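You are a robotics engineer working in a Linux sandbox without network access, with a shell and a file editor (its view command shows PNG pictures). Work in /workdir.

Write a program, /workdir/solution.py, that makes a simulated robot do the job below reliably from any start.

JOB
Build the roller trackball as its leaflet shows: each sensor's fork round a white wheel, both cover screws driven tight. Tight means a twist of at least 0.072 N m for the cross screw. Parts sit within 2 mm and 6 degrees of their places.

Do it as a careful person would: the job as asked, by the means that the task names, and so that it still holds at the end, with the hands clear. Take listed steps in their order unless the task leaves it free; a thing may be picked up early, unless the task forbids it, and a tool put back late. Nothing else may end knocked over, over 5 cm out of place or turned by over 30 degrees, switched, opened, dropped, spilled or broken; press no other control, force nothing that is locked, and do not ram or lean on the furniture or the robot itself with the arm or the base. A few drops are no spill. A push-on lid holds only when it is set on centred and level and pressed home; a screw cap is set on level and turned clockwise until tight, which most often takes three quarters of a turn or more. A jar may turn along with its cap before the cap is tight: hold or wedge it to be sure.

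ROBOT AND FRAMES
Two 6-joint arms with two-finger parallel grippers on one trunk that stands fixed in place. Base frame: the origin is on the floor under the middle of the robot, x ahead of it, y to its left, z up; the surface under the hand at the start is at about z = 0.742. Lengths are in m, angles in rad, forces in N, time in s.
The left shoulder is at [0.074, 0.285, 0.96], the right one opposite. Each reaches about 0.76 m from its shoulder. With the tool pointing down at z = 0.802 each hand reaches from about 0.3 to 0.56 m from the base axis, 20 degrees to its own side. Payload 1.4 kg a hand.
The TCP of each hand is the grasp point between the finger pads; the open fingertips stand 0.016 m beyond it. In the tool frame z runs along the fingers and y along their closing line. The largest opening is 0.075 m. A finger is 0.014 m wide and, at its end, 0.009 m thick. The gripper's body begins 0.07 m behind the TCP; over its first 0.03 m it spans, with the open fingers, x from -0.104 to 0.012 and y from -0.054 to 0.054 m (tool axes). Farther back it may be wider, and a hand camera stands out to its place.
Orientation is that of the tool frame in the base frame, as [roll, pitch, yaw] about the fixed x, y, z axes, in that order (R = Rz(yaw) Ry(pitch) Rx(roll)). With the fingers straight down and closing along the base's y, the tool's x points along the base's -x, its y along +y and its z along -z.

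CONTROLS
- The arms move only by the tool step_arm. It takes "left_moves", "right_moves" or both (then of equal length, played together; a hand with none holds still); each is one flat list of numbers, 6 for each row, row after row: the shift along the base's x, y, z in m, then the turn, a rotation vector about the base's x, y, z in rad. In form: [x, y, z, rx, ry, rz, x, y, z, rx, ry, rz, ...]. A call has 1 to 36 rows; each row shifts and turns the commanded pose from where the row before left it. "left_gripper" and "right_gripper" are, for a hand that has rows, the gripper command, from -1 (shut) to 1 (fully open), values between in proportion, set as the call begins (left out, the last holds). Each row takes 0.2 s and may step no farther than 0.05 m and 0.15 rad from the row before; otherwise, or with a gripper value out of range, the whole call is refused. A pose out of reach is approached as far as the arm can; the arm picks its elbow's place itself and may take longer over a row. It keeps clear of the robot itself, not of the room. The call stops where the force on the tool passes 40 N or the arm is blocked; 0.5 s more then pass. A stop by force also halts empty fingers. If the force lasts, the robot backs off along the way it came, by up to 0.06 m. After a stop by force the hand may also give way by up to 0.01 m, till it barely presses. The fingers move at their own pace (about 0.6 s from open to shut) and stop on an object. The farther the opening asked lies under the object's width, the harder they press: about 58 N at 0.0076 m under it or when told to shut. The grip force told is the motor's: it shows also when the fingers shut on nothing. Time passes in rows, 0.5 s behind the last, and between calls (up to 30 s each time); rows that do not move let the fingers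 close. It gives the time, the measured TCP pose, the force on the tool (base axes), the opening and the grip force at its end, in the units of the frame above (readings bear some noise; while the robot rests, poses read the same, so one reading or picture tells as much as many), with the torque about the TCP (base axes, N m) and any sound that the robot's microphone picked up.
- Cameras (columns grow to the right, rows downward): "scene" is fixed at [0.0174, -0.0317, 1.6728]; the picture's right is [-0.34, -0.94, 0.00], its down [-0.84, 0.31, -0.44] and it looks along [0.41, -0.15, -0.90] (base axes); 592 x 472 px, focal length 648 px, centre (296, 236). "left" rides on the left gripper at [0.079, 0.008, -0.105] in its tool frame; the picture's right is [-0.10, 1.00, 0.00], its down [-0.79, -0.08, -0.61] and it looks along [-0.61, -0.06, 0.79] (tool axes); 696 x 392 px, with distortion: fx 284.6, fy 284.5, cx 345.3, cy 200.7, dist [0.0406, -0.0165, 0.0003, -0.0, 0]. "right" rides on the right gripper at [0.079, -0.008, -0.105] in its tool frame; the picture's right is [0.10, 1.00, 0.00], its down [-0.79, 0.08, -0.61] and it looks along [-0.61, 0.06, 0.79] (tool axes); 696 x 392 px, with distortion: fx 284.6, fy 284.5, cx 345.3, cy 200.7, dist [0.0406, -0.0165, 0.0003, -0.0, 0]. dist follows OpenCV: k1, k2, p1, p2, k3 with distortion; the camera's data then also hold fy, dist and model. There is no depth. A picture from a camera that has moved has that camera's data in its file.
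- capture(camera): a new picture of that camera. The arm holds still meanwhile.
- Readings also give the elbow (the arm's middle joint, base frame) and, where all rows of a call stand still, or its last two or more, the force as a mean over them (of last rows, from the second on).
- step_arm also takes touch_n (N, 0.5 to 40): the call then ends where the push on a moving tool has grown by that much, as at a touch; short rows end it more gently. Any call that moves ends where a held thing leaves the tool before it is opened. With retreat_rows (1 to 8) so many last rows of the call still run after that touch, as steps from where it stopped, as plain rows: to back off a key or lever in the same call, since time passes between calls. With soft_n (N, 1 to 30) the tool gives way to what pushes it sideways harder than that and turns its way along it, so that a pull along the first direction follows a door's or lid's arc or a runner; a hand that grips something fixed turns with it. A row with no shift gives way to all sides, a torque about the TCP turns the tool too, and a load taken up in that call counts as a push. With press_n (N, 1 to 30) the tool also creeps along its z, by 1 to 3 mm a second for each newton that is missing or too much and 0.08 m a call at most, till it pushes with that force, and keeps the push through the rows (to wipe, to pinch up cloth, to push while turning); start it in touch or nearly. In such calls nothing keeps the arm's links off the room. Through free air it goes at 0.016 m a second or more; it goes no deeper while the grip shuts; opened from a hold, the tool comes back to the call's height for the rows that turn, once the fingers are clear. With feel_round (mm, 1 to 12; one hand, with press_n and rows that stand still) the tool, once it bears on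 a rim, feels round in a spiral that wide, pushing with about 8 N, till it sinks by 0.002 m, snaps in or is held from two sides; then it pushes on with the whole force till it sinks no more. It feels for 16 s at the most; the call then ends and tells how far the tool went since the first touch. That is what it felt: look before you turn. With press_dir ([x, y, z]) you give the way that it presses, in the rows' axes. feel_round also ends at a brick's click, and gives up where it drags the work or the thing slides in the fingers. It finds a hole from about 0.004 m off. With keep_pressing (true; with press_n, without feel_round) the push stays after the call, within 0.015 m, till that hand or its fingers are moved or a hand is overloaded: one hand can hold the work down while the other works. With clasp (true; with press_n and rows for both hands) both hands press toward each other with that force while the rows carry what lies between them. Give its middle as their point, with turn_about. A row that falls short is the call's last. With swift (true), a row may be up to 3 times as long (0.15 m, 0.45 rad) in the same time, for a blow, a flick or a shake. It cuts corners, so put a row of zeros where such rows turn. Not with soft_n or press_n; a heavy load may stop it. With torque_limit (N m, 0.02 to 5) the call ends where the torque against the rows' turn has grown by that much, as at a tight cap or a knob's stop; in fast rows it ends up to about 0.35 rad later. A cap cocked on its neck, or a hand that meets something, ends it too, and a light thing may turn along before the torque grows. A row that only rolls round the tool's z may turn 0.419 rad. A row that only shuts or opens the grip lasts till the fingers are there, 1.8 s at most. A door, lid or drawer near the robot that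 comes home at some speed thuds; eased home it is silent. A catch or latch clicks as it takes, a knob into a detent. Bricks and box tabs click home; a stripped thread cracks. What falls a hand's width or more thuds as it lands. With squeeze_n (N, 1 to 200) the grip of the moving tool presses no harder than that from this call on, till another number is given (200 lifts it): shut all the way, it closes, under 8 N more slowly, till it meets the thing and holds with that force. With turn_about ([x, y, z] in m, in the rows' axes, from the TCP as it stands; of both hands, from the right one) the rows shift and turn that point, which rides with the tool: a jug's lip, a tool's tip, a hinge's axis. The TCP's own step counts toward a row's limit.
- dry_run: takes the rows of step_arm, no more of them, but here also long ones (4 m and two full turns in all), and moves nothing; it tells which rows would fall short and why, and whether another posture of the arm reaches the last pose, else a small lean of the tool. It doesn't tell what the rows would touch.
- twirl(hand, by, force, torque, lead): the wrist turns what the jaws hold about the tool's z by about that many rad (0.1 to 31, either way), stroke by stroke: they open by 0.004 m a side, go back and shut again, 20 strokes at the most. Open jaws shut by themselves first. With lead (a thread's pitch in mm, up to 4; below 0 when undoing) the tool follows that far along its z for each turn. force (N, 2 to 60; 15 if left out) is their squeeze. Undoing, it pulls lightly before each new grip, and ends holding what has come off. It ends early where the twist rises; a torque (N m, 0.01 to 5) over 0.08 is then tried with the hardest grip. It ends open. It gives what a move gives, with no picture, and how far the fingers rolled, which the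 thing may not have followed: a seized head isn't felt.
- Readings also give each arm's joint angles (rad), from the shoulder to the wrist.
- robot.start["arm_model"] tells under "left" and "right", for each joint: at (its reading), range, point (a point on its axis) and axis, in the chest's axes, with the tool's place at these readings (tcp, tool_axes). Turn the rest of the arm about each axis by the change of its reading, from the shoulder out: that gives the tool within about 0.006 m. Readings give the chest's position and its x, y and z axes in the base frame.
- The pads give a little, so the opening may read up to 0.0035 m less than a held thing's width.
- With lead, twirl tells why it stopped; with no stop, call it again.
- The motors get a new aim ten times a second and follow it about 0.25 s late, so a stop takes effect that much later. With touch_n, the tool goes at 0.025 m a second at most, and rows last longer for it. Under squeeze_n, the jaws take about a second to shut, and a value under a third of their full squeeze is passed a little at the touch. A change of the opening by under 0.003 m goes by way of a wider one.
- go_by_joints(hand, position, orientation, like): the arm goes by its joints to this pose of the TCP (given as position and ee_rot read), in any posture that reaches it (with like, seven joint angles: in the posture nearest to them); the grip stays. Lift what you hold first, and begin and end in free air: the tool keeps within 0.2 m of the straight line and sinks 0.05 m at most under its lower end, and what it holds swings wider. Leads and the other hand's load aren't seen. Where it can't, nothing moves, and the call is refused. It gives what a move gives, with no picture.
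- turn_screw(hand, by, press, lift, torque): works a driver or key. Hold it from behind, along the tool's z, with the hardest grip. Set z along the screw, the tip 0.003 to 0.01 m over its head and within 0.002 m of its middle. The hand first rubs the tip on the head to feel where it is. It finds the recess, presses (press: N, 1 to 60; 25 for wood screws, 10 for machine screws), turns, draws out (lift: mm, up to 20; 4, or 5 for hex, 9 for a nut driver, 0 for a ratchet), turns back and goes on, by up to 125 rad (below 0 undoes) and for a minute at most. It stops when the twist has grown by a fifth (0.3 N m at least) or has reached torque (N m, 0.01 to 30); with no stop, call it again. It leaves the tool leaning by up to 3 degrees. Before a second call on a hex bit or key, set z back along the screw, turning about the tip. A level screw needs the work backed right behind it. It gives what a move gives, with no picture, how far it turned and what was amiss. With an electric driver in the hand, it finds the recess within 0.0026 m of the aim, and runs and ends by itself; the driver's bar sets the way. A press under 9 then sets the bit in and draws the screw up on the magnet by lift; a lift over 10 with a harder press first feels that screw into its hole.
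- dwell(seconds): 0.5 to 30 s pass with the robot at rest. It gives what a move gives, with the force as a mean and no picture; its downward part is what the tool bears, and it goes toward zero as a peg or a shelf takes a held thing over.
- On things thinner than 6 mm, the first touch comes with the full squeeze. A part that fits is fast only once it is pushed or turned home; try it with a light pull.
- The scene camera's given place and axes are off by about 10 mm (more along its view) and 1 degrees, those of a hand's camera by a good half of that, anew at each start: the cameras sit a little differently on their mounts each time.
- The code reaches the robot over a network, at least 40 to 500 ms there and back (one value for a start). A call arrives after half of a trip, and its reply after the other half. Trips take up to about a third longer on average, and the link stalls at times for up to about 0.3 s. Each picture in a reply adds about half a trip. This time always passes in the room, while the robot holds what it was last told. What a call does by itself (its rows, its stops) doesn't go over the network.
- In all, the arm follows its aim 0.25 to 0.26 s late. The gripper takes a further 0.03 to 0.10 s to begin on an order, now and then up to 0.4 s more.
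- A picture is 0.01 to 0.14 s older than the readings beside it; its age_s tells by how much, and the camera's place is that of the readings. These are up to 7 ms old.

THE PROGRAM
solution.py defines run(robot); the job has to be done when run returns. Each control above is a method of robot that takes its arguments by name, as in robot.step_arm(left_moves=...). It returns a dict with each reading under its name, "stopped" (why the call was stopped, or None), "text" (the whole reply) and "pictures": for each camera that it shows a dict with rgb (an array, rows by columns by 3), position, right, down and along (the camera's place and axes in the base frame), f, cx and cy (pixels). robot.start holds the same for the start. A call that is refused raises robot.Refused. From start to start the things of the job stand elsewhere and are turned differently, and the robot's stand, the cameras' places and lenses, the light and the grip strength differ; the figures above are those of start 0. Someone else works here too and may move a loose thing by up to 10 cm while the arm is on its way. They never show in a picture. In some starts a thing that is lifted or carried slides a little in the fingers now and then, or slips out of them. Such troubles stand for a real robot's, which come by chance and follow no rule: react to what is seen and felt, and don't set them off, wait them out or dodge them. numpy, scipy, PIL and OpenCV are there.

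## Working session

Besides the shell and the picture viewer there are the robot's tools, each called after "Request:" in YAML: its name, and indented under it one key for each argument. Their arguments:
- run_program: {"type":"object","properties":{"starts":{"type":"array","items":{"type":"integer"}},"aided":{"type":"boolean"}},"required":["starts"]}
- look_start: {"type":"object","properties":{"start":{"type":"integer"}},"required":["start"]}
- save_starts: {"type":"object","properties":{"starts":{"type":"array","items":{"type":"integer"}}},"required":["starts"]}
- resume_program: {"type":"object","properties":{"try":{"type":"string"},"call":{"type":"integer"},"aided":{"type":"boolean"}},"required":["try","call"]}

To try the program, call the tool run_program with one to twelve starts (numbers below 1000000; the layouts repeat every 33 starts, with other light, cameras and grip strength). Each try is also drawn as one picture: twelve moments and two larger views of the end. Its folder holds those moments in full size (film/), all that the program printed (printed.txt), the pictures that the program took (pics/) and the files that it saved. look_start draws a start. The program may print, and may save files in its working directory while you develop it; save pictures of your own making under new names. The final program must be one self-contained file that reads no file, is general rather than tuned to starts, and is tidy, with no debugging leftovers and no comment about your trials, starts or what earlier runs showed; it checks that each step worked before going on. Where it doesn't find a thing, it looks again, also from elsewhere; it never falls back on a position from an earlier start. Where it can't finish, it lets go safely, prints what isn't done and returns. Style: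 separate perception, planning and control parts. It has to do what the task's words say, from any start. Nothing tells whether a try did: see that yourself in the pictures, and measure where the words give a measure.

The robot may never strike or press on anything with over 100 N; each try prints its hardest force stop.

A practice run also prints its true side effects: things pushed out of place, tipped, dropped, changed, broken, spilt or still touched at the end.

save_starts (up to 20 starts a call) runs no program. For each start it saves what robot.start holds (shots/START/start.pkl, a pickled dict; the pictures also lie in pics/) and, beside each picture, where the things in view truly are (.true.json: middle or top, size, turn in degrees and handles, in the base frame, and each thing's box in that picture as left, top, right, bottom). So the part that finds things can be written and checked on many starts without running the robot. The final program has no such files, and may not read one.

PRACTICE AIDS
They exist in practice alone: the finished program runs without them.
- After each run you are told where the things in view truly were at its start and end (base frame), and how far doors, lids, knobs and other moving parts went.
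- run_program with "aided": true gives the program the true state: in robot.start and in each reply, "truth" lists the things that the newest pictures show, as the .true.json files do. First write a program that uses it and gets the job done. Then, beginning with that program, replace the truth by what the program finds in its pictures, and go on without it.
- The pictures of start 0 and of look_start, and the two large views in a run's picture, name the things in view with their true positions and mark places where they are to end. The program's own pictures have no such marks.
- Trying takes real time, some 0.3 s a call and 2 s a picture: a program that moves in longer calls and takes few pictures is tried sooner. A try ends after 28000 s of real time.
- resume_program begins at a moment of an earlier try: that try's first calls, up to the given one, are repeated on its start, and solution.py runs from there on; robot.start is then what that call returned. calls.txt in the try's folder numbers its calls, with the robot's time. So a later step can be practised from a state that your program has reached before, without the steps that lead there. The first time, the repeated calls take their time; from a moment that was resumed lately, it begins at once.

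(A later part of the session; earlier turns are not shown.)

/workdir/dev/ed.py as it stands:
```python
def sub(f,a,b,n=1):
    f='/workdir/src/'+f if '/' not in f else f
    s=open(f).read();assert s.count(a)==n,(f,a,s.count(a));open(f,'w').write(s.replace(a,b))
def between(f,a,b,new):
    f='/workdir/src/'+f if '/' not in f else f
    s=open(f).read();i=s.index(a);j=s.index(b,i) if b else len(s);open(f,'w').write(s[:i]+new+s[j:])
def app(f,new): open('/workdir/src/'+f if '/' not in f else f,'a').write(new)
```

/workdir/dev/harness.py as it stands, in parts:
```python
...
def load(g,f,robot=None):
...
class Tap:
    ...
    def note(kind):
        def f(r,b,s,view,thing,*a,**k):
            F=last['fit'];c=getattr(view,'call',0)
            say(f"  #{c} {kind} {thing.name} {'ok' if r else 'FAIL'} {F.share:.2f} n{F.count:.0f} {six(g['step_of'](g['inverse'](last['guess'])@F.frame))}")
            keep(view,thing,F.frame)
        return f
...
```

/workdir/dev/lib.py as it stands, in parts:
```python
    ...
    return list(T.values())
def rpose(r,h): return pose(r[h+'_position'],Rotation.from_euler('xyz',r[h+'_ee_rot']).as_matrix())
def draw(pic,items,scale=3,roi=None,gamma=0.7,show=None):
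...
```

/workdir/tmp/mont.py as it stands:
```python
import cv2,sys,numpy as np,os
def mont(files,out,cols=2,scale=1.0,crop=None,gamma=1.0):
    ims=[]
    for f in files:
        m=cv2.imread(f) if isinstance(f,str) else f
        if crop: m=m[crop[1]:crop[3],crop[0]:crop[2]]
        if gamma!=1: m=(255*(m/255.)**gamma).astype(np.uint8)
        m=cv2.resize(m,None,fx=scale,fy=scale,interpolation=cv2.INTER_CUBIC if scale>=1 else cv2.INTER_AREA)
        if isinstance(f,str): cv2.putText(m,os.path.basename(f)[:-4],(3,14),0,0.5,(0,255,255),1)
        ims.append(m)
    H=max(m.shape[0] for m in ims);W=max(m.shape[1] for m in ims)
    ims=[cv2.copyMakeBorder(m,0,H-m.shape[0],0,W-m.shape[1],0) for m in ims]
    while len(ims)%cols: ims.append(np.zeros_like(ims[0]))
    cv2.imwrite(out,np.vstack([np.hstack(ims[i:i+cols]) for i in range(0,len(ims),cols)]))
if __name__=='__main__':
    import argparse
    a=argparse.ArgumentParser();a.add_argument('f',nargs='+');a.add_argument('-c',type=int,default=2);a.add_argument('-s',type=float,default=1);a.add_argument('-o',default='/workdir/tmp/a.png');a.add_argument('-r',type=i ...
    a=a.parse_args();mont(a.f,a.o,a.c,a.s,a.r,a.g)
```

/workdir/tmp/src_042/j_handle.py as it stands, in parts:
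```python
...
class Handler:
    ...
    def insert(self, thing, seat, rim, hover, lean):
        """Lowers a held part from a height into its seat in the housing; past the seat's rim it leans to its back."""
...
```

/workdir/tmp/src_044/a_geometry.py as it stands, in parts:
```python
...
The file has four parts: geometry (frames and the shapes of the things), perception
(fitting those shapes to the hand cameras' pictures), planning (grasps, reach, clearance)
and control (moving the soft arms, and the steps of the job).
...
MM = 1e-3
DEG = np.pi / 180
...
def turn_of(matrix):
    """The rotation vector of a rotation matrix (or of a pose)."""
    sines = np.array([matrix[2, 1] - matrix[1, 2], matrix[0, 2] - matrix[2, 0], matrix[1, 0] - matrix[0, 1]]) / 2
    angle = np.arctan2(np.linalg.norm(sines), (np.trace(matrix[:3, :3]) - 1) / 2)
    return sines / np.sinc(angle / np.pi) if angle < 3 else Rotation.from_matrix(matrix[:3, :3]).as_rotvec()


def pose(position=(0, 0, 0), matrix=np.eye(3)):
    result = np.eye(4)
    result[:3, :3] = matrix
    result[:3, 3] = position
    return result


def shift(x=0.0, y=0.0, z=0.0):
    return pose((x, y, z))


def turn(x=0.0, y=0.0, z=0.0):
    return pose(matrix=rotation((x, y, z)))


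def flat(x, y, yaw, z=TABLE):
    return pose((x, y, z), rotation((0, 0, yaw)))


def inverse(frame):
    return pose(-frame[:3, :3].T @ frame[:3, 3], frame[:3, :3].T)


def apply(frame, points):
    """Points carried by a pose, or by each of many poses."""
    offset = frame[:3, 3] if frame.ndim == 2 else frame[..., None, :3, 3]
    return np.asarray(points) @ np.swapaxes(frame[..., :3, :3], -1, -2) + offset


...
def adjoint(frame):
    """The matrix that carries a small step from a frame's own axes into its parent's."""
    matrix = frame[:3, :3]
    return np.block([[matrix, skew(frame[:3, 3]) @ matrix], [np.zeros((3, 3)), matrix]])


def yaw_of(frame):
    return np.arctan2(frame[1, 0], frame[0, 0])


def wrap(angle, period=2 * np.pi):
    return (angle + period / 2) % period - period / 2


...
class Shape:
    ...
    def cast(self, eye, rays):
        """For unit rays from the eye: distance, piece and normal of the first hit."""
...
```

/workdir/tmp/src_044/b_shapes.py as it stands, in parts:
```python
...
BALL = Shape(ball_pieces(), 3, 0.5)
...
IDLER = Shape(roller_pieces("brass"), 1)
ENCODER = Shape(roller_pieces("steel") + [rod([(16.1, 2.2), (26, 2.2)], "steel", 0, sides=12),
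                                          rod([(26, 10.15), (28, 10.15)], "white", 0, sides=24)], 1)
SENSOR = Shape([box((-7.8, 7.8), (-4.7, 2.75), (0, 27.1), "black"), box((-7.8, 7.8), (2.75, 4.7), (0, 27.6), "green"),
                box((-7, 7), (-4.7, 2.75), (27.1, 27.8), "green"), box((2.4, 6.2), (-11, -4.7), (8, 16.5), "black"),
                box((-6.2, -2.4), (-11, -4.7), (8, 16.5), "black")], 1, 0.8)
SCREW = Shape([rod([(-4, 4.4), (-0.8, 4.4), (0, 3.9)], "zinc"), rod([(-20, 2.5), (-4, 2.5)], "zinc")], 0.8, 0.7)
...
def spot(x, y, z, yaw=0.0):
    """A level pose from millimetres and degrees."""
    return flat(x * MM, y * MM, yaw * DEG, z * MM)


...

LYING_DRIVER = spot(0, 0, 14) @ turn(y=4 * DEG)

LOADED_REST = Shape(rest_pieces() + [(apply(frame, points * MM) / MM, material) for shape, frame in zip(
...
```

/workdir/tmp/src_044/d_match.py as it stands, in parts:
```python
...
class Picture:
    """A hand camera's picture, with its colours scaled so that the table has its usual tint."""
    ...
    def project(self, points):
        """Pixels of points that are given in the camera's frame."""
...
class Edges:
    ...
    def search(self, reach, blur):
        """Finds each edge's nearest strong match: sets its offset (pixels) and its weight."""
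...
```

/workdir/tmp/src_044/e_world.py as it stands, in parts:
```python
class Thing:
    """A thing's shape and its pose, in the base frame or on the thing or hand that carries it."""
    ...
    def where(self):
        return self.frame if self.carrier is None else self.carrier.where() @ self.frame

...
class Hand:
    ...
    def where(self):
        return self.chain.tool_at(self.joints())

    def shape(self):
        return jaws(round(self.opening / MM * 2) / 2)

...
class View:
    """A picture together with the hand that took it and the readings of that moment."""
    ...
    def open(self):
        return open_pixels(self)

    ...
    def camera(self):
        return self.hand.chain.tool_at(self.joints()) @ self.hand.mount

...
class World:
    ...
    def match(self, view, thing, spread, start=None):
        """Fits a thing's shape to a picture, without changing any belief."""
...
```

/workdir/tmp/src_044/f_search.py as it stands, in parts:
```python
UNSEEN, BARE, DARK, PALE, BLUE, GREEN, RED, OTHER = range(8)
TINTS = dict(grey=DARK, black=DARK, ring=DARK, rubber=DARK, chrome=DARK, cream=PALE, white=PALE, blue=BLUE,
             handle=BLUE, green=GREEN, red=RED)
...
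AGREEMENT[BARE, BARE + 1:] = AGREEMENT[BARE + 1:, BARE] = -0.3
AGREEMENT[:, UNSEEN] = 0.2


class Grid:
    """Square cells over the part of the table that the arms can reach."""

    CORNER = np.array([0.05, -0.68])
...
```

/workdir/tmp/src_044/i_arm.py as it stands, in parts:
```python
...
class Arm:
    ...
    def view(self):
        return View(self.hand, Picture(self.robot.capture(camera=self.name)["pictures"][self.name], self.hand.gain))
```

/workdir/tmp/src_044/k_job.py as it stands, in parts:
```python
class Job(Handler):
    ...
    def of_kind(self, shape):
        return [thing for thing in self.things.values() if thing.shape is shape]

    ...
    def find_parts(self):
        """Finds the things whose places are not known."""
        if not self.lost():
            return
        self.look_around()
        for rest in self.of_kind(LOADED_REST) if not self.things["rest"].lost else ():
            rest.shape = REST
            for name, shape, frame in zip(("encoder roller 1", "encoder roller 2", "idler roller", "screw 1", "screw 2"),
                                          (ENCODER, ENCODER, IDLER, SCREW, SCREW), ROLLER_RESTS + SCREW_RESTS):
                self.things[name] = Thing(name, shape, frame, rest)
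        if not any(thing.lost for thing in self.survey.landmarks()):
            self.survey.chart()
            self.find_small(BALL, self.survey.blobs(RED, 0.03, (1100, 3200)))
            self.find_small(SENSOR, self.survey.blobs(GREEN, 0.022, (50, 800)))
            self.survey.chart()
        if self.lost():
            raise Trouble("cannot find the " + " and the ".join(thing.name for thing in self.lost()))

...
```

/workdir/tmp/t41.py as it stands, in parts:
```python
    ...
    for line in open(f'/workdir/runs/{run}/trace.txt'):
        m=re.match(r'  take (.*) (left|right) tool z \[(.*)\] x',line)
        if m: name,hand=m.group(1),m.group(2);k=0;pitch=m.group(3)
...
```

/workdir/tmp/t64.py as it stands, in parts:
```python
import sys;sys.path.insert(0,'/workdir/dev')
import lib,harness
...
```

View /workdir/tmp/v.png

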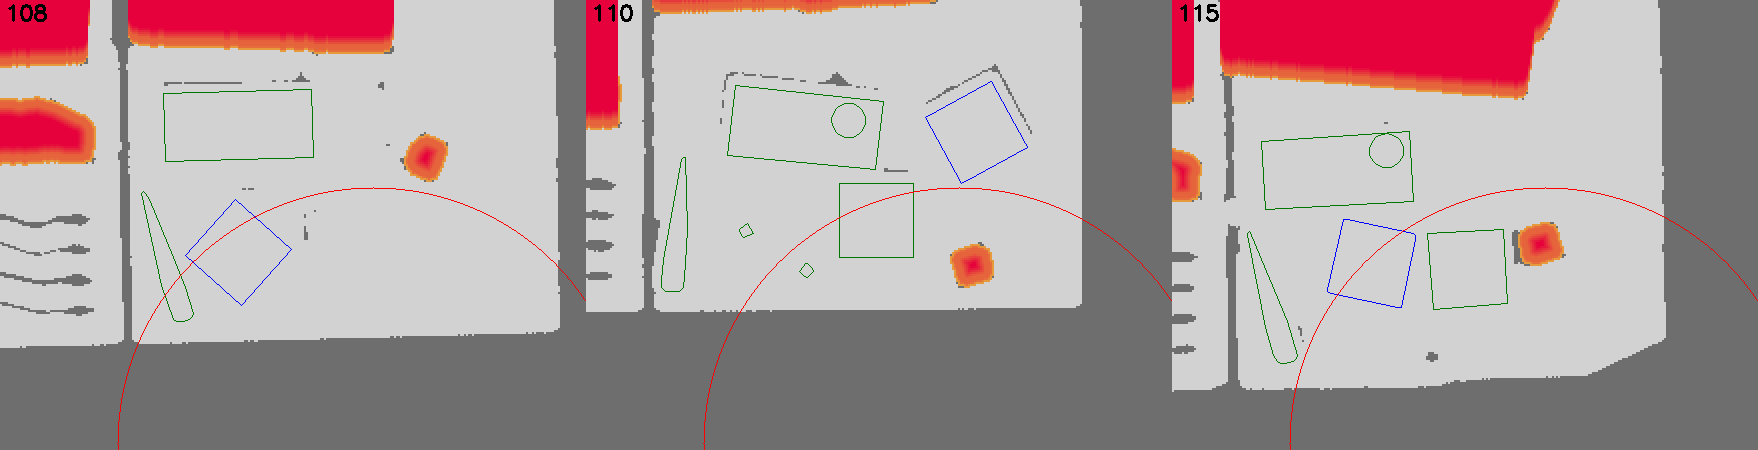

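```bash
cd /workdir && cat > tmp/t70.py <<'E'
import pickle,re,cv2,numpy as np,sys
sys.path.insert(0,'/workdir/dev')
from lib import *
ims=[]
for run,calls in [('124',[39,42,480]),('118',[39,42,241,278]),('105',[70,73]),('115',[46,90,95,98]),('123',[42,203,297,465]),('110',[47])]:
    S,L=pickle.load(open(f'/workdir/runs/043_start{run}/log.pkl','rb'))
    for c,n,k,r in L:
        if c in calls and n=='capture':
            d=list(r['pictures'].values())[0];im=cv2.imread(f'/workdir/runs/043_start{run}/'+d['rgb'])
            tr=[l for l in open(f'/workdir/runs/043_start{run}/trace.txt') if f'#{c} identify' in l][0]
            pl=np.array([float(x) for x in re.search(r'\[(.*)\]',tr).group(1).split()])*MM
            cam=pose(d['position'],np.array([d['right'],d['down'],d['along']]).T)
            px=np.clip(Picture(dict(d,rgb=im)).project(apply(inverse(cam),pl)).astype(int),0,[695,391])
            print(run,c,pl,px,[(t['centre'],t['yaw'],t['tilt']) for t in r.get('truth',[]) if 'sensor' in t['name']])
            im=cv2.copyMakeBorder(im,60,60,60,60,0)[px[1]:px[1]+120,px[0]:px[0]+120]
            im=cv2.resize((255*(im/255)**.7).astype(np.uint8),None,fx=2.2,fy=2.2,interpolation=cv2.INTER_CUBIC);cv2.putText(im,f'{run}#{c}',(2,14),0,.5,(0,255,255),1);ims.append(im)
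while len(ims)%6: ims.append(ims[0]*0)
cv2.imwrite('/workdir/tmp/v.png',np.vstack([np.hstack(ims[i:i+6]) for i in range(0,len(ims),6)]))
E
python tmp/t70.py
```

```text
124 39 [ 0.43 -0.09  0.76] [329 119] [([0.441, -0.075, 0.756], 128.0, 0), ([0.549, -0.33, 0.756], -16.0, 0)]
124 42 [ 0.55 -0.34  0.76] [330 111] [([0.441, -0.075, 0.756], 128.0, 0), ([0.549, -0.33, 0.756], -16.0, 0)]
124 480 [ 0.3  -0.33  0.76] [326 119] [([0.311, -0.325, 0.756], 90.0, 0), ([0.549, -0.33, 0.756], -16.0, 0)]
118 39 [ 0.59 -0.25  0.76] [384 128] [([0.594, -0.12, 0.756], 7.0, 0), ([0.607, -0.238, 0.756], 89.0, 0)]
118 42 [ 0.59 -0.13  0.76] [335 105] [([0.594, -0.12, 0.756], 7.0, 0), ([0.607, -0.238, 0.756], 89.0, 0)]
118 241 [ 0.59 -0.13  0.76] [335 100] [([0.594, -0.12, 0.756], 7.0, 0), ([0.336, -0.159, 0.762], 119.0, 0)]
118 278 [ 0.59 -0.13  0.76] [335 103] [([0.594, -0.12, 0.756], 7.0, 0), ([0.336, -0.159, 0.762], 119.0, 0)]
105 70 [ 0.46 -0.25  0.76] [335 109] [([0.597, -0.134, 0.756], 19.0, 0), ([0.479, -0.245, 0.756], 92.0, 0)]
105 73 [ 0.59 -0.13  0.76] [345  96] [([0.597, -0.134, 0.756], 19.0, 0)]
115 46 [ 0.19 -0.13  0.76] [354 143] [([0.412, 0.154, 0.756], 46.0, 0), ([0.188, -0.134, 0.756], -34.0, 0)]
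115 90 [ 0.19 -0.13  0.76] [359 145] [([0.412, 0.154, 0.756], 46.0, 0), ([0.188, -0.134, 0.756], -34.0, 0)]
115 95 [0.2  0.23 0.76] [357 126] [([0.412, 0.154, 0.756], 46.0, 0), ([0.188, -0.134, 0.756], -34.0, 0)]
115 98 [0.45 0.29 0.76] [361   0] [([0.412, 0.154, 0.756], 46.0, 0), ([0.188, -0.134, 0.756], -34.0, 0)]
123 42 [ 0.21 -0.26  0.76] [350 129] [([0.214, -0.256, 0.756], -109.0, 0), ([0.429, -0.166, 0.756], -171.0, 0)]
123 203 [ 0.42 -0.21  0.76] [339 118] [([0.214, -0.256, 0.756], -109.0, 0), ([0.432, -0.188, 0.75], -172.0, 90)]
123 297 [0.44 0.2  0.76] [333  70] [([0.214, -0.256, 0.756], -109.0, 0), ([0.432, -0.188, 0.75], -172.0, 90)]
123 465 [0.44 0.2  0.76] [329  74] [([0.313, -0.092, 0.762], 38.0, 0), ([0.432, -0.188, 0.75], -172.0, 90)]
110 47 [0.31 0.22 0.76] [351 141] [([0.377, 0.019, 0.756], -155.0, 0), ([0.318, -0.071, 0.756], -42.0, 0)]
```

View /workdir/tmp/v.png

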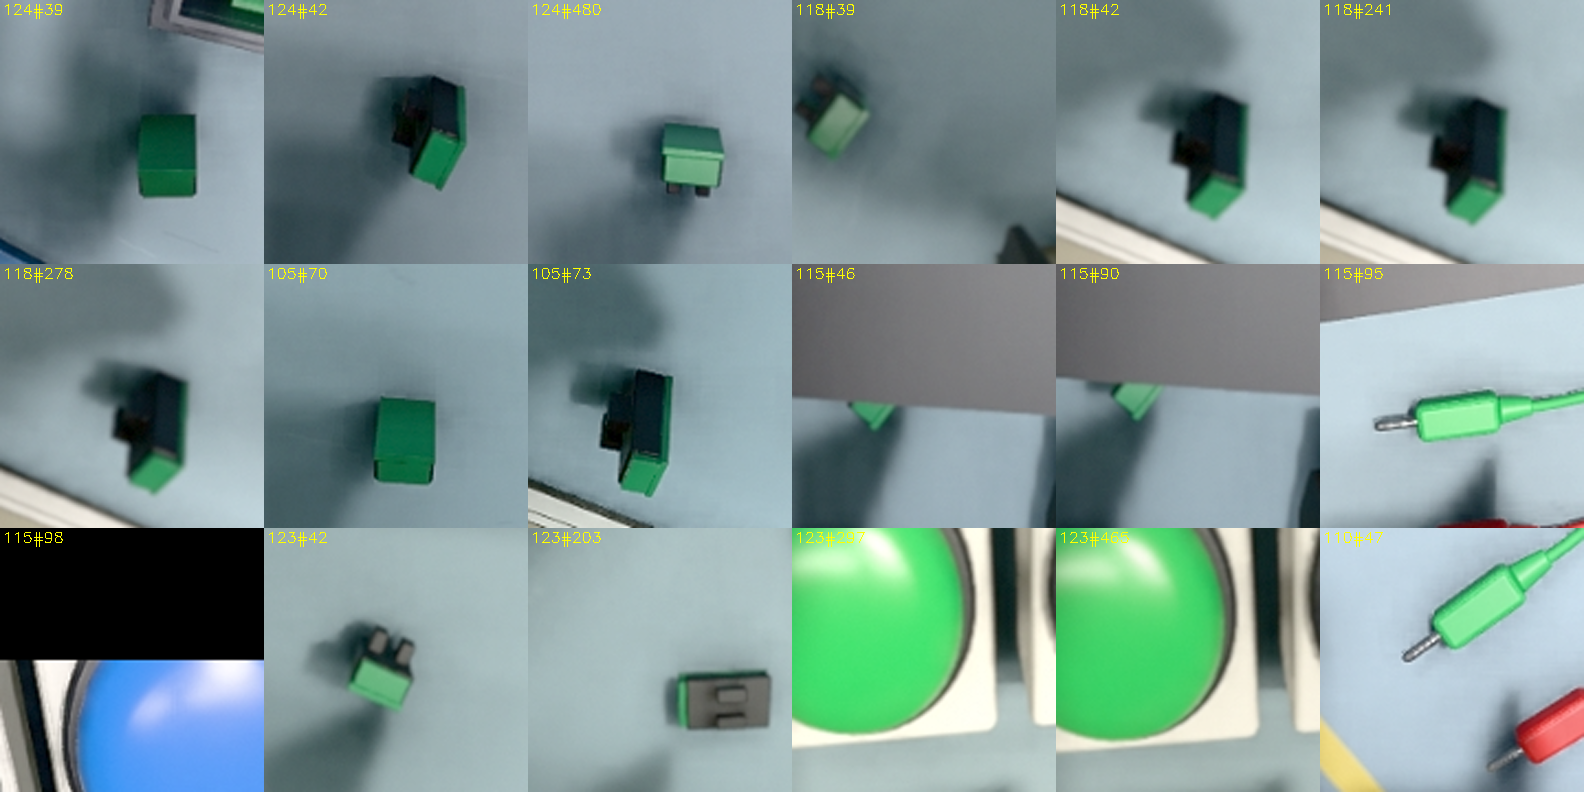

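```bash
cd /workdir && for r in runs/03[3-9]_* runs/04[0-3]_*; do [ -f $r/trace.txt ] || continue; python - $r <<'E'
import sys,re
r=sys.argv[1];L=open(r+'/trace.txt').read().split('\n')
takes=[];ev=[]
for i,l in enumerate(L):
    if l.startswith('  take'): takes.append(l.split()[1])
    if 'left the tool' in l and l.startswith('#'):
        prev=[x for x in L[:i] if ' move' in x or 'jaws' in x][-1]
        ev.append(f"{len(takes)}th {takes[-1] if takes else ''} {l.split()[0]} after[{prev.strip()[:28]}..{prev[-20:]}]")
print(r[5:],len(takes),ev)
E
done
```

```text
033_start4 1 []
034_start4 1 []
035_start4 1 []
036_start0 9 ['1th housing #37 after[#36 jaws 0 -> 13.8 58.2N..jaws 0 -> 13.8 58.2N]']
036_start1 2 []
036_start10 9 []
036_start2 8 []
036_start3 11 []
036_start5 3 []
036_start8 2 []
036_start9 10 []
037_start11 0 []
037_start16 0 []
037_start19 0 []
037_start21 0 []
037_start24 0 []
037_start6 0 []
038_start1 2 []
038_start3 2 []
038_start5 2 []
039_start16 0 []
040_start0 8 []
040_start10 12 ['1th housing #38 after[#36 r move7 err [1.1 0.8 14... [361.7 -90.5 802.2]]']
040_start12 12 []
040_start2 13 []
040_start3 10 []
040_start5 12 []
040_start7 9 []
040_start8 8 ['8th cover #215 after[#213 r move9 err [2.0 0.1 2...301.3 -273.8  819.3]]']
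041_start0 0 []
042_start0 0 []
043_start100 10 []
043_start105 15 []
043_start108 10 []
043_start110 1 []
043_start115 5 []
043_start116 11 []
043_start118 10 []
043_start120 12 []
043_start121 12 ['1th housing #53 after[#52 jaws 0 -> 5.5 59.0N.. jaws 0 -> 5.5 59.0N]']
043_start123 8 ['5th sensor #166 after[#164 r move9 err [-0.2 -0.6 ..426.3 -175.9  810.2]]']
043_start124 9 []
043_start128 12 []
```

```bash
cd /workdir && cat > dev/views.py <<'E'
"""Rebuild a View of a past run: v=view_at(run,call) with a job loaded from the nearest checkpoint"""
import sys;sys.path.insert(0,'/workdir/dev')
from lib import *
import harness,re
_L={}
def logof(run):
    if run not in _L:
        _L.clear();_L[run]=pickle.load(open(f'/workdir/runs/{run}/log.pkl','rb'))[1]
    return _L[run]
def loadjob(run,name): return harness.load(globals(),open(f'/workdir/runs/{run}/{name}','rb'))
def cks(run): return sorted((int(os.path.basename(f).split('_')[2][:-4]),os.path.basename(f)) for f in glob.glob(f'/workdir/runs/{run}/ck_*.pkl'))
def view_at(run,call,job):
    L=logof(run)
    last=[r for c,n,k,r in L if c<=call and 'right_position' in r][-1]
    for h in job.world.hands.values(): h.note(last)
    r=[r for c,n,k,r in L if c==call][0];(name,d),=r['pictures'].items()
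    hand=job.world.hands[name];d=dict(d,rgb=cv2.imread(f'/workdir/runs/{run}/'+d['rgb'])[...,::-1])
    v=View(hand,Picture(d,hand.gain));v.call=call;v.truth=r.get('truth',[]);return v
PAL=np.array([(0,0,0),(200,200,200),(60,60,60),(255,255,255),(255,80,0),(0,200,0),(0,0,255),(0,200,255)],np.uint8)
def crop(im,px,r=60): 
    px=np.clip(np.rint(px).astype(int),0,[695,391]);return cv2.copyMakeBorder(im,r,r,r,r,0)[px[1]:px[1]+2*r,px[0]:px[0]+2*r]
def rgb8(v): return (255*np.clip(v.picture.rgb[...,::-1],0,1)**.7).astype(np.uint8)
def sheet(ims,cols=6,out='/workdir/tmp/v.png'):
    ims=list(ims)
    while len(ims)%cols: ims.append(ims[0]*0)
    cv2.imwrite(out,np.vstack([np.hstack(ims[i:i+cols]) for i in range(0,len(ims),cols)]))
def idents(run):
    return [(int(l.split()[0][1:]),np.array([float(x) for x in re.search(r'\[(.*)\]',l).group(1).split()])*MM,float(l.split()[-2])) for l in open(f'/workdir/runs/{run}/trace.txt') if ' identify ' in l]
E
cat > tmp/t71.py <<'E'
import sys;sys.path.insert(0,'/workdir/dev')
from views import *
ims=[]
for r in sorted(glob.glob('/workdir/runs/043_*'))+sorted(glob.glob('/workdir/runs/040_*')):
    run=os.path.basename(r);job=loadjob(run,cks(run)[1][1])
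    for c,pl,sh in [x for x in idents(run) if x[1][2]<0.77][:2]:
        try: v=view_at(run,c,job)
        except Exception as e: print(run,e);continue
        px=v.picture.project(apply(inverse(v.camera()),pl))
        im=np.hstack([crop(rgb8(v),px,42),crop(PAL[v.tints],px,42)]);im=cv2.resize(im,None,fx=1.75,fy=1.75,interpolation=cv2.INTER_NEAREST)
        cv2.putText(im,f'{run[9:]}#{c}',(2,14),0,.5,(0,255,255),1);ims.append(im)
sheet(ims,6)
E
python tmp/t71.py
```

```text
040_start0 [Errno 2] No such file or directory: '/workdir/runs/040_start0/log.pkl'
040_start0 [Errno 2] No such file or directory: '/workdir/runs/040_start0/log.pkl'
040_start10 [Errno 2] No such file or directory: '/workdir/runs/040_start10/log.pkl'
040_start10 [Errno 2] No such file or directory: '/workdir/runs/040_start10/log.pkl'
040_start12 ufunc 'add' did not contain a loop with signature matching types (dtype('<U26'), dtype('uint8')) -> None
040_start12 ufunc 'add' did not contain a loop with signature matching types (dtype('<U26'), dtype('uint8')) -> None
040_start2 [Errno 2] No such file or directory: '/workdir/runs/040_start2/log.pkl'
040_start2 [Errno 2] No such file or directory: '/workdir/runs/040_start2/log.pkl'
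040_start3 [Errno 2] No such file or directory: '/workdir/runs/040_start3/log.pkl'
040_start3 [Errno 2] No such file or directory: '/workdir/runs/040_start3/log.pkl'
040_start5 [Errno 2] No such file or directory: '/workdir/runs/040_start5/log.pkl'
040_start5 [Errno 2] No such file or directory: '/workdir/runs/040_start5/log.pkl'
040_start7 ufunc 'add' did not contain a loop with signature matching types (dtype('<U25'), dtype('uint8')) -> None
040_start7 ufunc 'add' did not contain a loop with signature matching types (dtype('<U25'), dtype('uint8')) -> None
040_start8 [Errno 2] No such file or directory: '/workdir/runs/040_start8/log.pkl'
040_start8 [Errno 2] No such file or directory: '/workdir/runs/040_start8/log.pkl'
```

View /workdir/tmp/v.png

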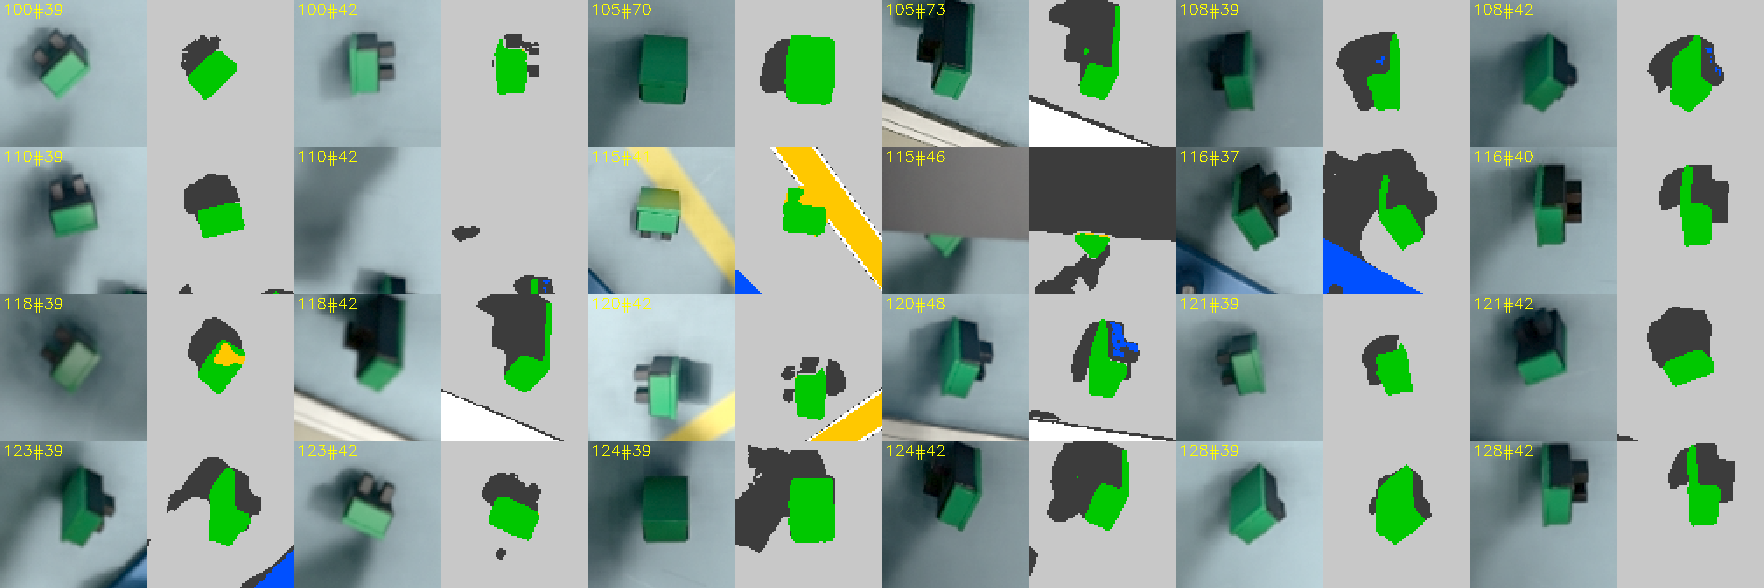

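```bash
cd /workdir && python - <<'E'
import sys;sys.path.insert(0,'dev')
from ed import *
sub('f_search.py',"""AGREEMENT[:, UNSEEN] = 0.2
""","""AGREEMENT[:, UNSEEN] = 0.2
# From close by, a row for each class that is expected; round a small thing there may be shadows and other things.
LIKENESS = np.array([[0, 0, 0, 0, 0, 0, 0, 0], [0, 1, 0.6, 0.6, 0.8, -1, 0, 0.6], [0, -0.3, 1, 0, 0.3, -1, 0.3, 0],
                     [0, -0.3, 0, 1, -0.5, -1, 0, 0.3], [0, -0.3, 0, 0, 1, -1, 0, 0], [0, -1, -1, -1, -1, 1, -1, 0.3],
                     [0, -1, 0, -0.3, -1, -1, 1, 0], [0, -0.3, 1, 1, -0.5, -1, 1, 1]], np.float32)
""")
app('f_search.py','''

def portrait(picture, shape, frame):
    """How a shape, at a pose in the camera's frame, should look: a patch's corner, its classes of colour and their weights."""
    corners = np.clip(picture.project(apply(frame, shape.corners)), -50, 750)
    corner = corners.min(0).astype(int) - 5
    size = corners.max(0).astype(int) + 7 - corner
    rays = picture.rays(np.indices(size).T + corner)
    piece = shape.cast(inverse(frame)[:3, 3], rays @ frame[:3, :3])[1].reshape(size[::-1])
    tints = np.array([TINTS.get(material, OTHER) for material in shape.materials] + [BARE])[piece]
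    near = cv2.dilate(np.uint8(piece >= 0), np.ones((9, 9))) > 0
    weights = near * (np.bincount(tints[near], minlength=8)[tints] + 1.0) ** -0.5
    return corner, tints, np.float32(weights / max(weights.sum(), 1e-9))


def likeness(view, shape, frame, reach=0):
    """How well a small shape's colours agree with a picture at best, within some pixels of a pose; and the pose at which they do."""
    corner, tints, weights = portrait(view.picture, shape, frame)
    rows, columns = np.float32(np.indices(np.add(tints.shape, 2 * reach)) + corner[::-1, None, None] - reach)
    seen = cv2.remap(view.tints, columns, rows, cv2.INTER_NEAREST)
    scores = sum(cv2.matchTemplate(LIKENESS[tint, seen], weights * (tints == tint), cv2.TM_CCORR) for tint in np.unique(tints))
    slide = np.array(np.unravel_index(scores.argmax(), scores.shape))[::-1] - reach
    middle, up = apply(frame, shape.corners).mean(0), view.camera()[2, :3]
    ray = view.picture.rays(view.picture.project(middle) + slide)[0]
    return scores.max(), pose(ray * (middle @ up) / (ray @ up) - middle) @ frame
''')
sub('b_shapes.py','''LYING_DRIVER = spot(0, 0, 14) @ turn(y=4 * DEG)
''','''def resting(shape, matrix):
    """The pose of a shape that is turned in some way, with its middle over the origin and its lowest point level with it."""
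    corners = shape.corners @ matrix[:3, :3].T
    return pose(-np.r_[(corners.min(0) + corners.max(0))[:2] / 2, corners[:, 2].min()], matrix[:3, :3])


# The ways in which the small parts can lie, as turns (degrees) about x and y; the usual way comes first.
RESTINGS = {shape: [resting(shape, turn(x * DEG, y * DEG)) for x, y in turns] for shape, turns in {
    SENSOR: [(0, 0), (-90, 0), (90, 0), (0, 90), (0, -90)], ENCODER: [(0, -4), (0, 90)], IDLER: [(0, 0), (0, 90)],
    SCREW: [(0, 83), (180, 0)], BALL: [(0, 0)]}.items()}
LYING_DRIVER = spot(0, 0, 14) @ turn(y=4 * DEG)
''')
E
cat > tmp/t72.py <<'E'
import sys,time;sys.path.insert(0,'/workdir/dev')
from views import *
def identify(self,view,shape,place,reach=60):
    back=inverse(view.camera())
    sk=[likeness(view,shape,back@flat(*place[:2],yaw*DEG)@lying,reach)+(i,) for i,lying in enumerate(RESTINGS[shape]) for yaw in range(0,360,12)]
    sk.sort(key=lambda s:-s[0]);out=[];kept=[]
    spread=np.array([2*MM,2*MM,2*MM,2*DEG,2*DEG,6*DEG])
    for sc,frame,i in sk:
        if len(out)>=6: break
        if any(np.linalg.norm(turn_of(inverse(k)@frame))<0.35 for k in kept): continue
        kept.append(frame);W=view.camera()@frame
        A=adjoint(pose(matrix=W[:3,:3].T));fit=self.world.match(view,Thing('unknown',shape,W),A@np.diag(spread**2)@A.T)
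        l=likeness(view,shape,fit.frame)[0];out.append((l+0.3*min(fit.share,1.1),sc,l,fit,i))
    return sorted(out,key=lambda o:-o[0])
ims=[]
for r in sorted(glob.glob('/workdir/runs/043_*')):
    run=os.path.basename(r);job=loadjob(run,cks(run)[1][1])
    for t in job.of_kind(SENSOR): t.lost=True
    for c,pl,sh in [x for x in idents(run) if x[1][2]<0.77]:
        v=view_at(run,c,job);t0=time.time();o=identify(job.survey,v,SENSOR,pl);dt=time.time()-t0
        W=v.camera()@o[0][3].frame;T=[t for t in v.truth if 'sensor' in t['name']]
        t=min(T,key=lambda t:np.linalg.norm(np.array(t['centre'][:2])-W[:2,3])) if T else None
        d=np.linalg.norm(np.array(t['centre'][:2])-W[:2,3])/MM if t else 999
        print(run[9:],c,f"d{d:.0f} dyaw {wrap(yaw_of(W)-t['yaw']*DEG)/DEG:.0f} tilt {t['tilt']}" if t else '-',' | '.join(f'L{i} {m:.2f} c{sc:.2f}>{l:.2f} e{f.share:.2f}' for m,sc,l,f,i in o[:3]),f'{dt:.1f}s')
E
python tmp/t72.py
```

```text
100 39 d13 dyaw 1 tilt 0 L0 1.02 c0.74>0.75 e0.93 | L0 0.77 c0.67>0.63 e0.47 | L0 0.65 c0.59>0.59 e0.18 1.5s
100 42 d11 dyaw -1 tilt 0 L0 1.01 c0.75>0.75 e0.86 | L0 0.66 c0.55>0.55 e0.39 | L0 0.66 c0.55>0.55 e0.37 1.4s
105 70 d15 dyaw -1 tilt 0 L0 0.99 c0.77>0.75 e0.82 | L0 0.92 c0.74>0.76 e0.56 | L2 0.73 c0.63>0.60 e0.45 1.6s
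105 73 d11 dyaw -1 tilt 0 L0 1.21 c0.85>0.88 e1.09 | L0 0.82 c0.74>0.61 e0.69 | L0 0.76 c0.62>0.60 e0.54 1.5s
105 346 d19 dyaw 4 tilt 0 L2 1.04 c0.79>0.85 e0.65 | L0 1.02 c0.64>0.76 e0.85 | L0 1.01 c0.73>0.75 e0.86 1.8s
108 39 d17 dyaw 1 tilt 0 L0 1.09 c0.85>0.82 e0.89 | L0 0.91 c0.69>0.70 e0.69 | L0 0.69 c0.60>0.62 e0.25 1.5s
108 42 d14 dyaw 0 tilt 0 L0 1.11 c0.82>0.83 e0.94 | L2 0.62 c0.56>0.55 e0.21 | L0 0.60 c0.61>0.47 e0.45 1.6s
110 39 d5 dyaw 2 tilt 0 L0 1.17 c0.85>0.86 e1.05 | L0 1.08 c0.66>0.76 e1.08 | L0 0.99 c0.74>0.78 e0.68 1.7s
110 42 d6 dyaw -1 tilt 0 L0 1.04 c0.54>0.72 e1.07 | L2 0.41 c0.57>0.36 e0.19 | L2 0.40 c0.56>0.36 e0.15 1.7s
110 47 d238 dyaw 155 tilt 0 L2 0.62 c0.56>0.40 e0.73 | L2 0.60 c0.60>0.39 e0.71 | L0 0.58 c0.45>0.43 e0.48 1.5s
110 83 d5 dyaw -1 tilt 0 L0 1.15 c0.82>0.84 e1.02 | L0 0.79 c0.56>0.63 e0.55 | L0 0.65 c0.58>0.53 e0.43 1.6s
115 41 d14 dyaw 1 tilt 0 L0 0.94 c0.63>0.61 e1.17 | L0 0.77 c0.53>0.56 e0.70 | L2 0.65 c0.59>0.55 e0.33 1.5s
115 46 d17 dyaw -145 tilt 0 L1 0.72 c0.67>0.67 e0.15 | L1 0.72 c0.68>0.68 e0.13 | L1 0.71 c0.69>0.67 e0.10 1.5s
115 51 d120 dyaw -155 tilt 0 L1 0.58 c0.52>0.47 e0.36 | L1 0.57 c0.51>0.48 e0.30 | L4 0.50 c0.46>0.40 e0.33 1.6s
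115 56 d173 dyaw 46 tilt 0 L1 0.63 c0.64>0.63 e0.00 | L1 0.63 c0.68>0.63 e0.00 | L1 0.62 c0.64>0.62 e0.00 1.1s
115 90 d30 dyaw 36 tilt 0 L1 0.72 c0.67>0.67 e0.15 | L1 0.71 c0.67>0.67 e0.11 | L0 0.69 c0.67>0.64 e0.15 1.6s
115 95 d259 dyaw 135 tilt 0 L1 0.75 c0.63>0.71 e0.15 | L1 0.68 c0.63>0.63 e0.14 | L1 0.62 c0.60>0.60 e0.04 1.5s
115 98 d128 dyaw -130 tilt 0 L1 0.48 c0.44>0.41 e0.26 | L2 0.48 c0.43>0.40 e0.29 | L1 0.46 c0.41>0.38 e0.24 1.8s
116 37 d9 dyaw -1 tilt 0 L0 1.16 c0.83>0.84 e1.07 | L0 1.16 c0.72>0.84 e1.07 | L0 0.78 c0.67>0.64 e0.47 1.7s
116 40 d8 dyaw -0 tilt 0 L0 1.15 c0.68>0.82 e1.09 | L0 1.14 c0.79>0.83 e1.05 | L0 0.67 c0.53>0.52 e0.48 1.5s
118 39 d19 dyaw -2 tilt 0 L0 0.93 c0.75>0.73 e0.66 | L0 0.92 c0.66>0.73 e0.63 | L0 0.61 c0.57>0.58 e0.11 1.6s
118 42 d9 dyaw -1 tilt 0 L0 1.06 c0.84>0.83 e0.76 | L0 0.82 c0.77>0.65 e0.58 | L0 0.80 c0.73>0.71 e0.31 1.8s
118 241 d9 dyaw -0 tilt 0 L0 1.04 c0.84>0.82 e0.75 | L0 0.84 c0.77>0.66 e0.58 | L0 0.80 c0.71>0.66 e0.49 2.0s
118 278 d9 dyaw -0 tilt 0 L0 1.05 c0.86>0.83 e0.74 | L0 0.86 c0.78>0.66 e0.67 | L0 0.82 c0.71>0.71 e0.37 1.8s
118 332 d9 dyaw 5 tilt 0 L0 1.00 c0.76>0.83 e0.56 | L0 0.89 c0.70>0.70 e0.65 | L0 0.88 c0.85>0.68 e0.66 2.1s
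118 371 d11 dyaw -55 tilt 0 L0 0.91 c0.72>0.71 e0.68 | L0 0.89 c0.83>0.68 e0.68 | L0 0.84 c0.73>0.74 e0.33 2.0s
118 423 d381 dyaw 60 tilt 0 L2 0.63 c0.59>0.40 e0.79 | L2 0.61 c0.57>0.39 e0.74 | L1 0.47 c0.46>0.40 e0.21 1.7s
118 488 d816 dyaw -169 tilt 90 L2 0.43 c0.42>0.37 e0.19 | L2 0.42 c0.44>0.40 e0.05 | L2 0.41 c0.42>0.38 e0.12 1.7s
118 522 d380 dyaw 60 tilt 0 L2 0.60 c0.59>0.39 e0.73 | L2 0.60 c0.57>0.39 e0.71 | L1 0.46 c0.45>0.40 e0.20 1.5s
118 525 d323 dyaw -110 tilt 90 L2 0.53 c0.41>0.44 e0.32 | L2 0.51 c0.48>0.40 e0.36 | L2 0.48 c0.44>0.40 e0.29 1.9s
118 530 d28 dyaw -1 tilt 90 L1 1.11 c0.78>0.82 e0.96 | L1 0.90 c0.64>0.61 e0.98 | L1 0.77 c0.64>0.71 e0.20 2.3s
118 535 d297 dyaw -90 tilt 90 L1 0.66 c0.64>0.63 e0.09 | L1 0.66 c0.66>0.62 e0.13 | L1 0.64 c0.66>0.62 e0.07 1.9s
118 571 d116 dyaw -179 tilt 0 L1 0.59 c0.61>0.59 e0.00 | L1 0.52 c0.54>0.52 e0.00 | L1 0.52 c0.60>0.52 e0.00 1.4s
120 42 d11 dyaw 2 tilt 0 L0 1.02 c0.73>0.74 e0.94 | L0 1.02 c0.59>0.74 e0.94 | L0 0.84 c0.67>0.65 e0.63 2.2s
120 48 d12 dyaw -1 tilt 0 L0 1.05 c0.77>0.75 e1.00 | L0 0.88 c0.52>0.67 e0.70 | L0 0.62 c0.51>0.49 e0.45 1.9s
121 39 d4 dyaw -0 tilt 0 L0 1.09 c0.83>0.82 e0.87 | L0 0.67 c0.56>0.55 e0.40 | L0 0.65 c0.65>0.52 e0.42 2.2s
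121 42 d6 dyaw -2 tilt 0 L0 1.16 c0.83>0.84 e1.07 | L0 1.15 c0.73>0.84 e1.06 | L0 0.96 c0.77>0.78 e0.60 1.5s
123 39 d5 dyaw -3 tilt 0 L0 1.12 c0.80>0.82 e1.00 | L0 0.69 c0.56>0.56 e0.46 | L0 0.62 c0.57>0.54 e0.28 2.0s
123 42 d2 dyaw 0 tilt 0 L0 1.04 c0.67>0.78 e0.86 | L0 1.00 c0.77>0.78 e0.72 | L0 0.99 c0.67>0.78 e0.71 1.9s
123 203 d14 dyaw -1 tilt 90 L1 0.92 c0.70>0.65 e0.88 | L1 0.81 c0.55>0.59 e0.73 | L1 0.80 c0.59>0.53 e0.91 2.2s
123 248 d15 dyaw -1 tilt 90 L1 0.99 c0.74>0.75 e0.80 | L1 0.84 c0.63>0.59 e0.82 | L1 0.79 c0.66>0.69 e0.34 2.3s
123 253 d397 dyaw -96 tilt 90 L1 0.74 c0.71>0.68 e0.20 | L1 0.68 c0.67>0.64 e0.15 | L1 0.65 c0.64>0.64 e0.04 2.2s
123 289 d14 dyaw -0 tilt 90 L1 0.98 c0.75>0.76 e0.74 | L1 0.81 c0.63>0.61 e0.69 | L1 0.66 c0.66>0.57 e0.31 2.0s
123 292 d14 dyaw -1 tilt 90 L1 1.00 c0.80>0.73 e0.91 | L1 0.99 c0.68>0.72 e0.89 | L1 0.78 c0.69>0.70 e0.29 2.1s
123 297 d412 dyaw 81 tilt 90 L1 0.57 c0.42>0.35 e0.75 | L1 0.50 c0.38>0.38 e0.40 | L2 0.47 c0.45>0.35 e0.40 2.5s
123 367 d14 dyaw -1 tilt 90 L1 0.93 c0.69>0.65 e0.91 | L1 0.78 c0.60>0.52 e0.85 | L1 0.77 c0.54>0.55 e0.72 2.7s
123 372 d792 dyaw -51 tilt 0 L2 0.45 c0.43>0.41 e0.12 | L2 0.42 c0.43>0.39 e0.10 | L2 0.41 c0.42>0.34 e0.23 2.7s
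123 377 d112 dyaw -9 tilt 90 L4 0.58 c0.55>0.58 e0.00 | L3 0.52 c0.51>0.52 e0.00 | L1 0.52 c0.50>0.52 e0.00 2.0s
123 380 d14 dyaw -1 tilt 90 L1 1.00 c0.80>0.73 e0.92 | L1 0.78 c0.69>0.69 e0.31 | L1 0.74 c0.67>0.67 e0.24 2.9s
123 383 d283 dyaw 141 tilt 0 L1 0.76 c0.72>0.69 e0.23 | L1 0.73 c0.76>0.68 e0.14 | L1 0.73 c0.72>0.68 e0.16 2.8s
123 419 d14 dyaw -0 tilt 90 L1 1.00 c0.75>0.76 e0.80 | L1 0.84 c0.65>0.59 e0.85 | L1 0.77 c0.66>0.68 e0.33 2.4s
123 424 d315 dyaw 55 tilt 0 L1 0.75 c0.71>0.69 e0.20 | L1 0.65 c0.67>0.63 e0.08 | L1 0.64 c0.63>0.62 e0.06 1.5s
123 460 d14 dyaw -1 tilt 90 L1 0.92 c0.70>0.65 e0.91 | L1 0.82 c0.60>0.58 e0.78 | L1 0.62 c0.55>0.54 e0.27 1.7s
123 465 d329 dyaw -129 tilt 0 L1 0.58 c0.43>0.38 e0.64 | L1 0.47 c0.40>0.30 e0.57 | L1 0.46 c0.39>0.38 e0.26 1.7s
124 39 d13 dyaw -1 tilt 0 L0 1.00 c0.70>0.73 e0.90 | L0 1.00 c0.72>0.73 e0.88 | L2 0.87 c0.77>0.75 e0.39 1.6s
124 42 d12 dyaw -1 tilt 0 L0 1.16 c0.74>0.86 e1.02 | L0 1.14 c0.80>0.85 e0.97 | L0 0.85 c0.65>0.67 e0.61 1.6s
124 480 d17 dyaw 0 tilt 0 L0 0.99 c0.75>0.70 e0.96 | L0 0.63 c0.68>0.55 e0.28 | L0 0.60 c0.56>0.51 e0.27 2.0s
128 39 d4 dyaw -1 tilt 0 L0 1.18 c0.85>0.87 e1.02 | L0 1.17 c0.59>0.87 e1.02 | L2 0.71 c0.59>0.62 e0.29 1.9s
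128 42 d6 dyaw -1 tilt 0 L0 1.17 c0.80>0.87 e1.00 | L0 1.17 c0.68>0.87 e0.99 | L0 0.70 c0.56>0.57 e0.44 1.7s
```

```bash
cd /workdir && python - <<'E'
import sys;sys.path.insert(0,'dev')
from ed import *
between('b_shapes.py','# The ways in which the small parts can lie','LYING_DRIVER =','''# The ways in which the small parts can lie, the usual way first: turns about x and y, and the range of yaws that differ.
RESTINGS = {shape: [(resting(shape, turn(x * DEG, y * DEG)), yaws) for x, y, yaws in turns] for shape, turns in {
    SENSOR: [(0, 0, 360), (-90, 0, 360), (90, 0, 360), (0, 90, 360), (0, -90, 360)], ENCODER: [(0, -4, 360), (0, 90, 1)],
    IDLER: [(0, 0, 180), (0, 90, 1)], SCREW: [(0, 83, 360), (180, 0, 1)], BALL: [(0, 0, 1)]}.items()}
''')
between('f_search.py','def likeness(',None,'''def likeness(view, tints, shape, frame, reach=0):
    """How well a small shape agrees with a picture's classes of colour at best, within some pixels of a pose, and where."""
    corner, expected, weights = portrait(view.picture, shape, frame)
    rows, columns = np.float32(np.indices(np.add(expected.shape, 2 * reach)) + corner[::-1, None, None] - reach)
    seen = cv2.remap(tints, columns, rows, cv2.INTER_NEAREST)
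    scores = sum(cv2.matchTemplate(LIKENESS[tint, seen], weights * (expected == tint), cv2.TM_CCORR) for tint in np.unique(expected))
    slide = np.array(np.unravel_index(scores.argmax(), scores.shape))[::-1] - reach
    middle, up = apply(frame, shape.corners).mean(0), view.camera()[2, :3]
    ray = view.picture.rays(view.picture.project(middle) + slide)[0]
    return scores.max(), pose(ray * (middle @ up) / (ray @ up) - middle) @ frame


def are_alike(shape, first, second):
    """Whether a shape fills much the same space at two poses, apart from a shift."""
    first, second = (corners - corners.mean(0) for corners in (apply(first, shape.corners), apply(second, shape.corners)))
    return cKDTree(first).query(second)[0].max() < 0.085 * np.ptp(shape.corners, axis=0).max()
''')
E
cat > tmp/t73.py <<'E'
import sys,time;sys.path.insert(0,'/workdir/dev')
from views import *
ims=[]
for run in ['043_start100','043_start105','043_start118','043_start120','043_start124','043_start128']:
    job=loadjob(run,cks(run)[2][1]);rest=job.things['rest']
    tr=open(f'/workdir/runs/{run}/trace.txt').read().split('\n')
    for nm in ('encoder roller 1','idler'):
        c=[int(l.split()[0][1:]) for l in tr if f' ins {nm}' in l][0]
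        v=view_at(run,c,job);th=[t for t in job.things.values() if t.name.startswith(nm)][0]
        px=v.picture.project(apply(inverse(v.camera()),th.where()[:3,3]))
        im=np.hstack([crop(rgb8(v),px,70),crop(PAL[v.tints],px,70)]);im=cv2.resize(im,None,fx=1.5,fy=1.5,interpolation=cv2.INTER_NEAREST)
        cv2.putText(im,f'{run[9:]}#{c}',(2,14),0,.5,(0,255,255),1);ims.append(im)
sheet(ims,4)
E
python tmp/t73.py
```

```text
(no output)
```

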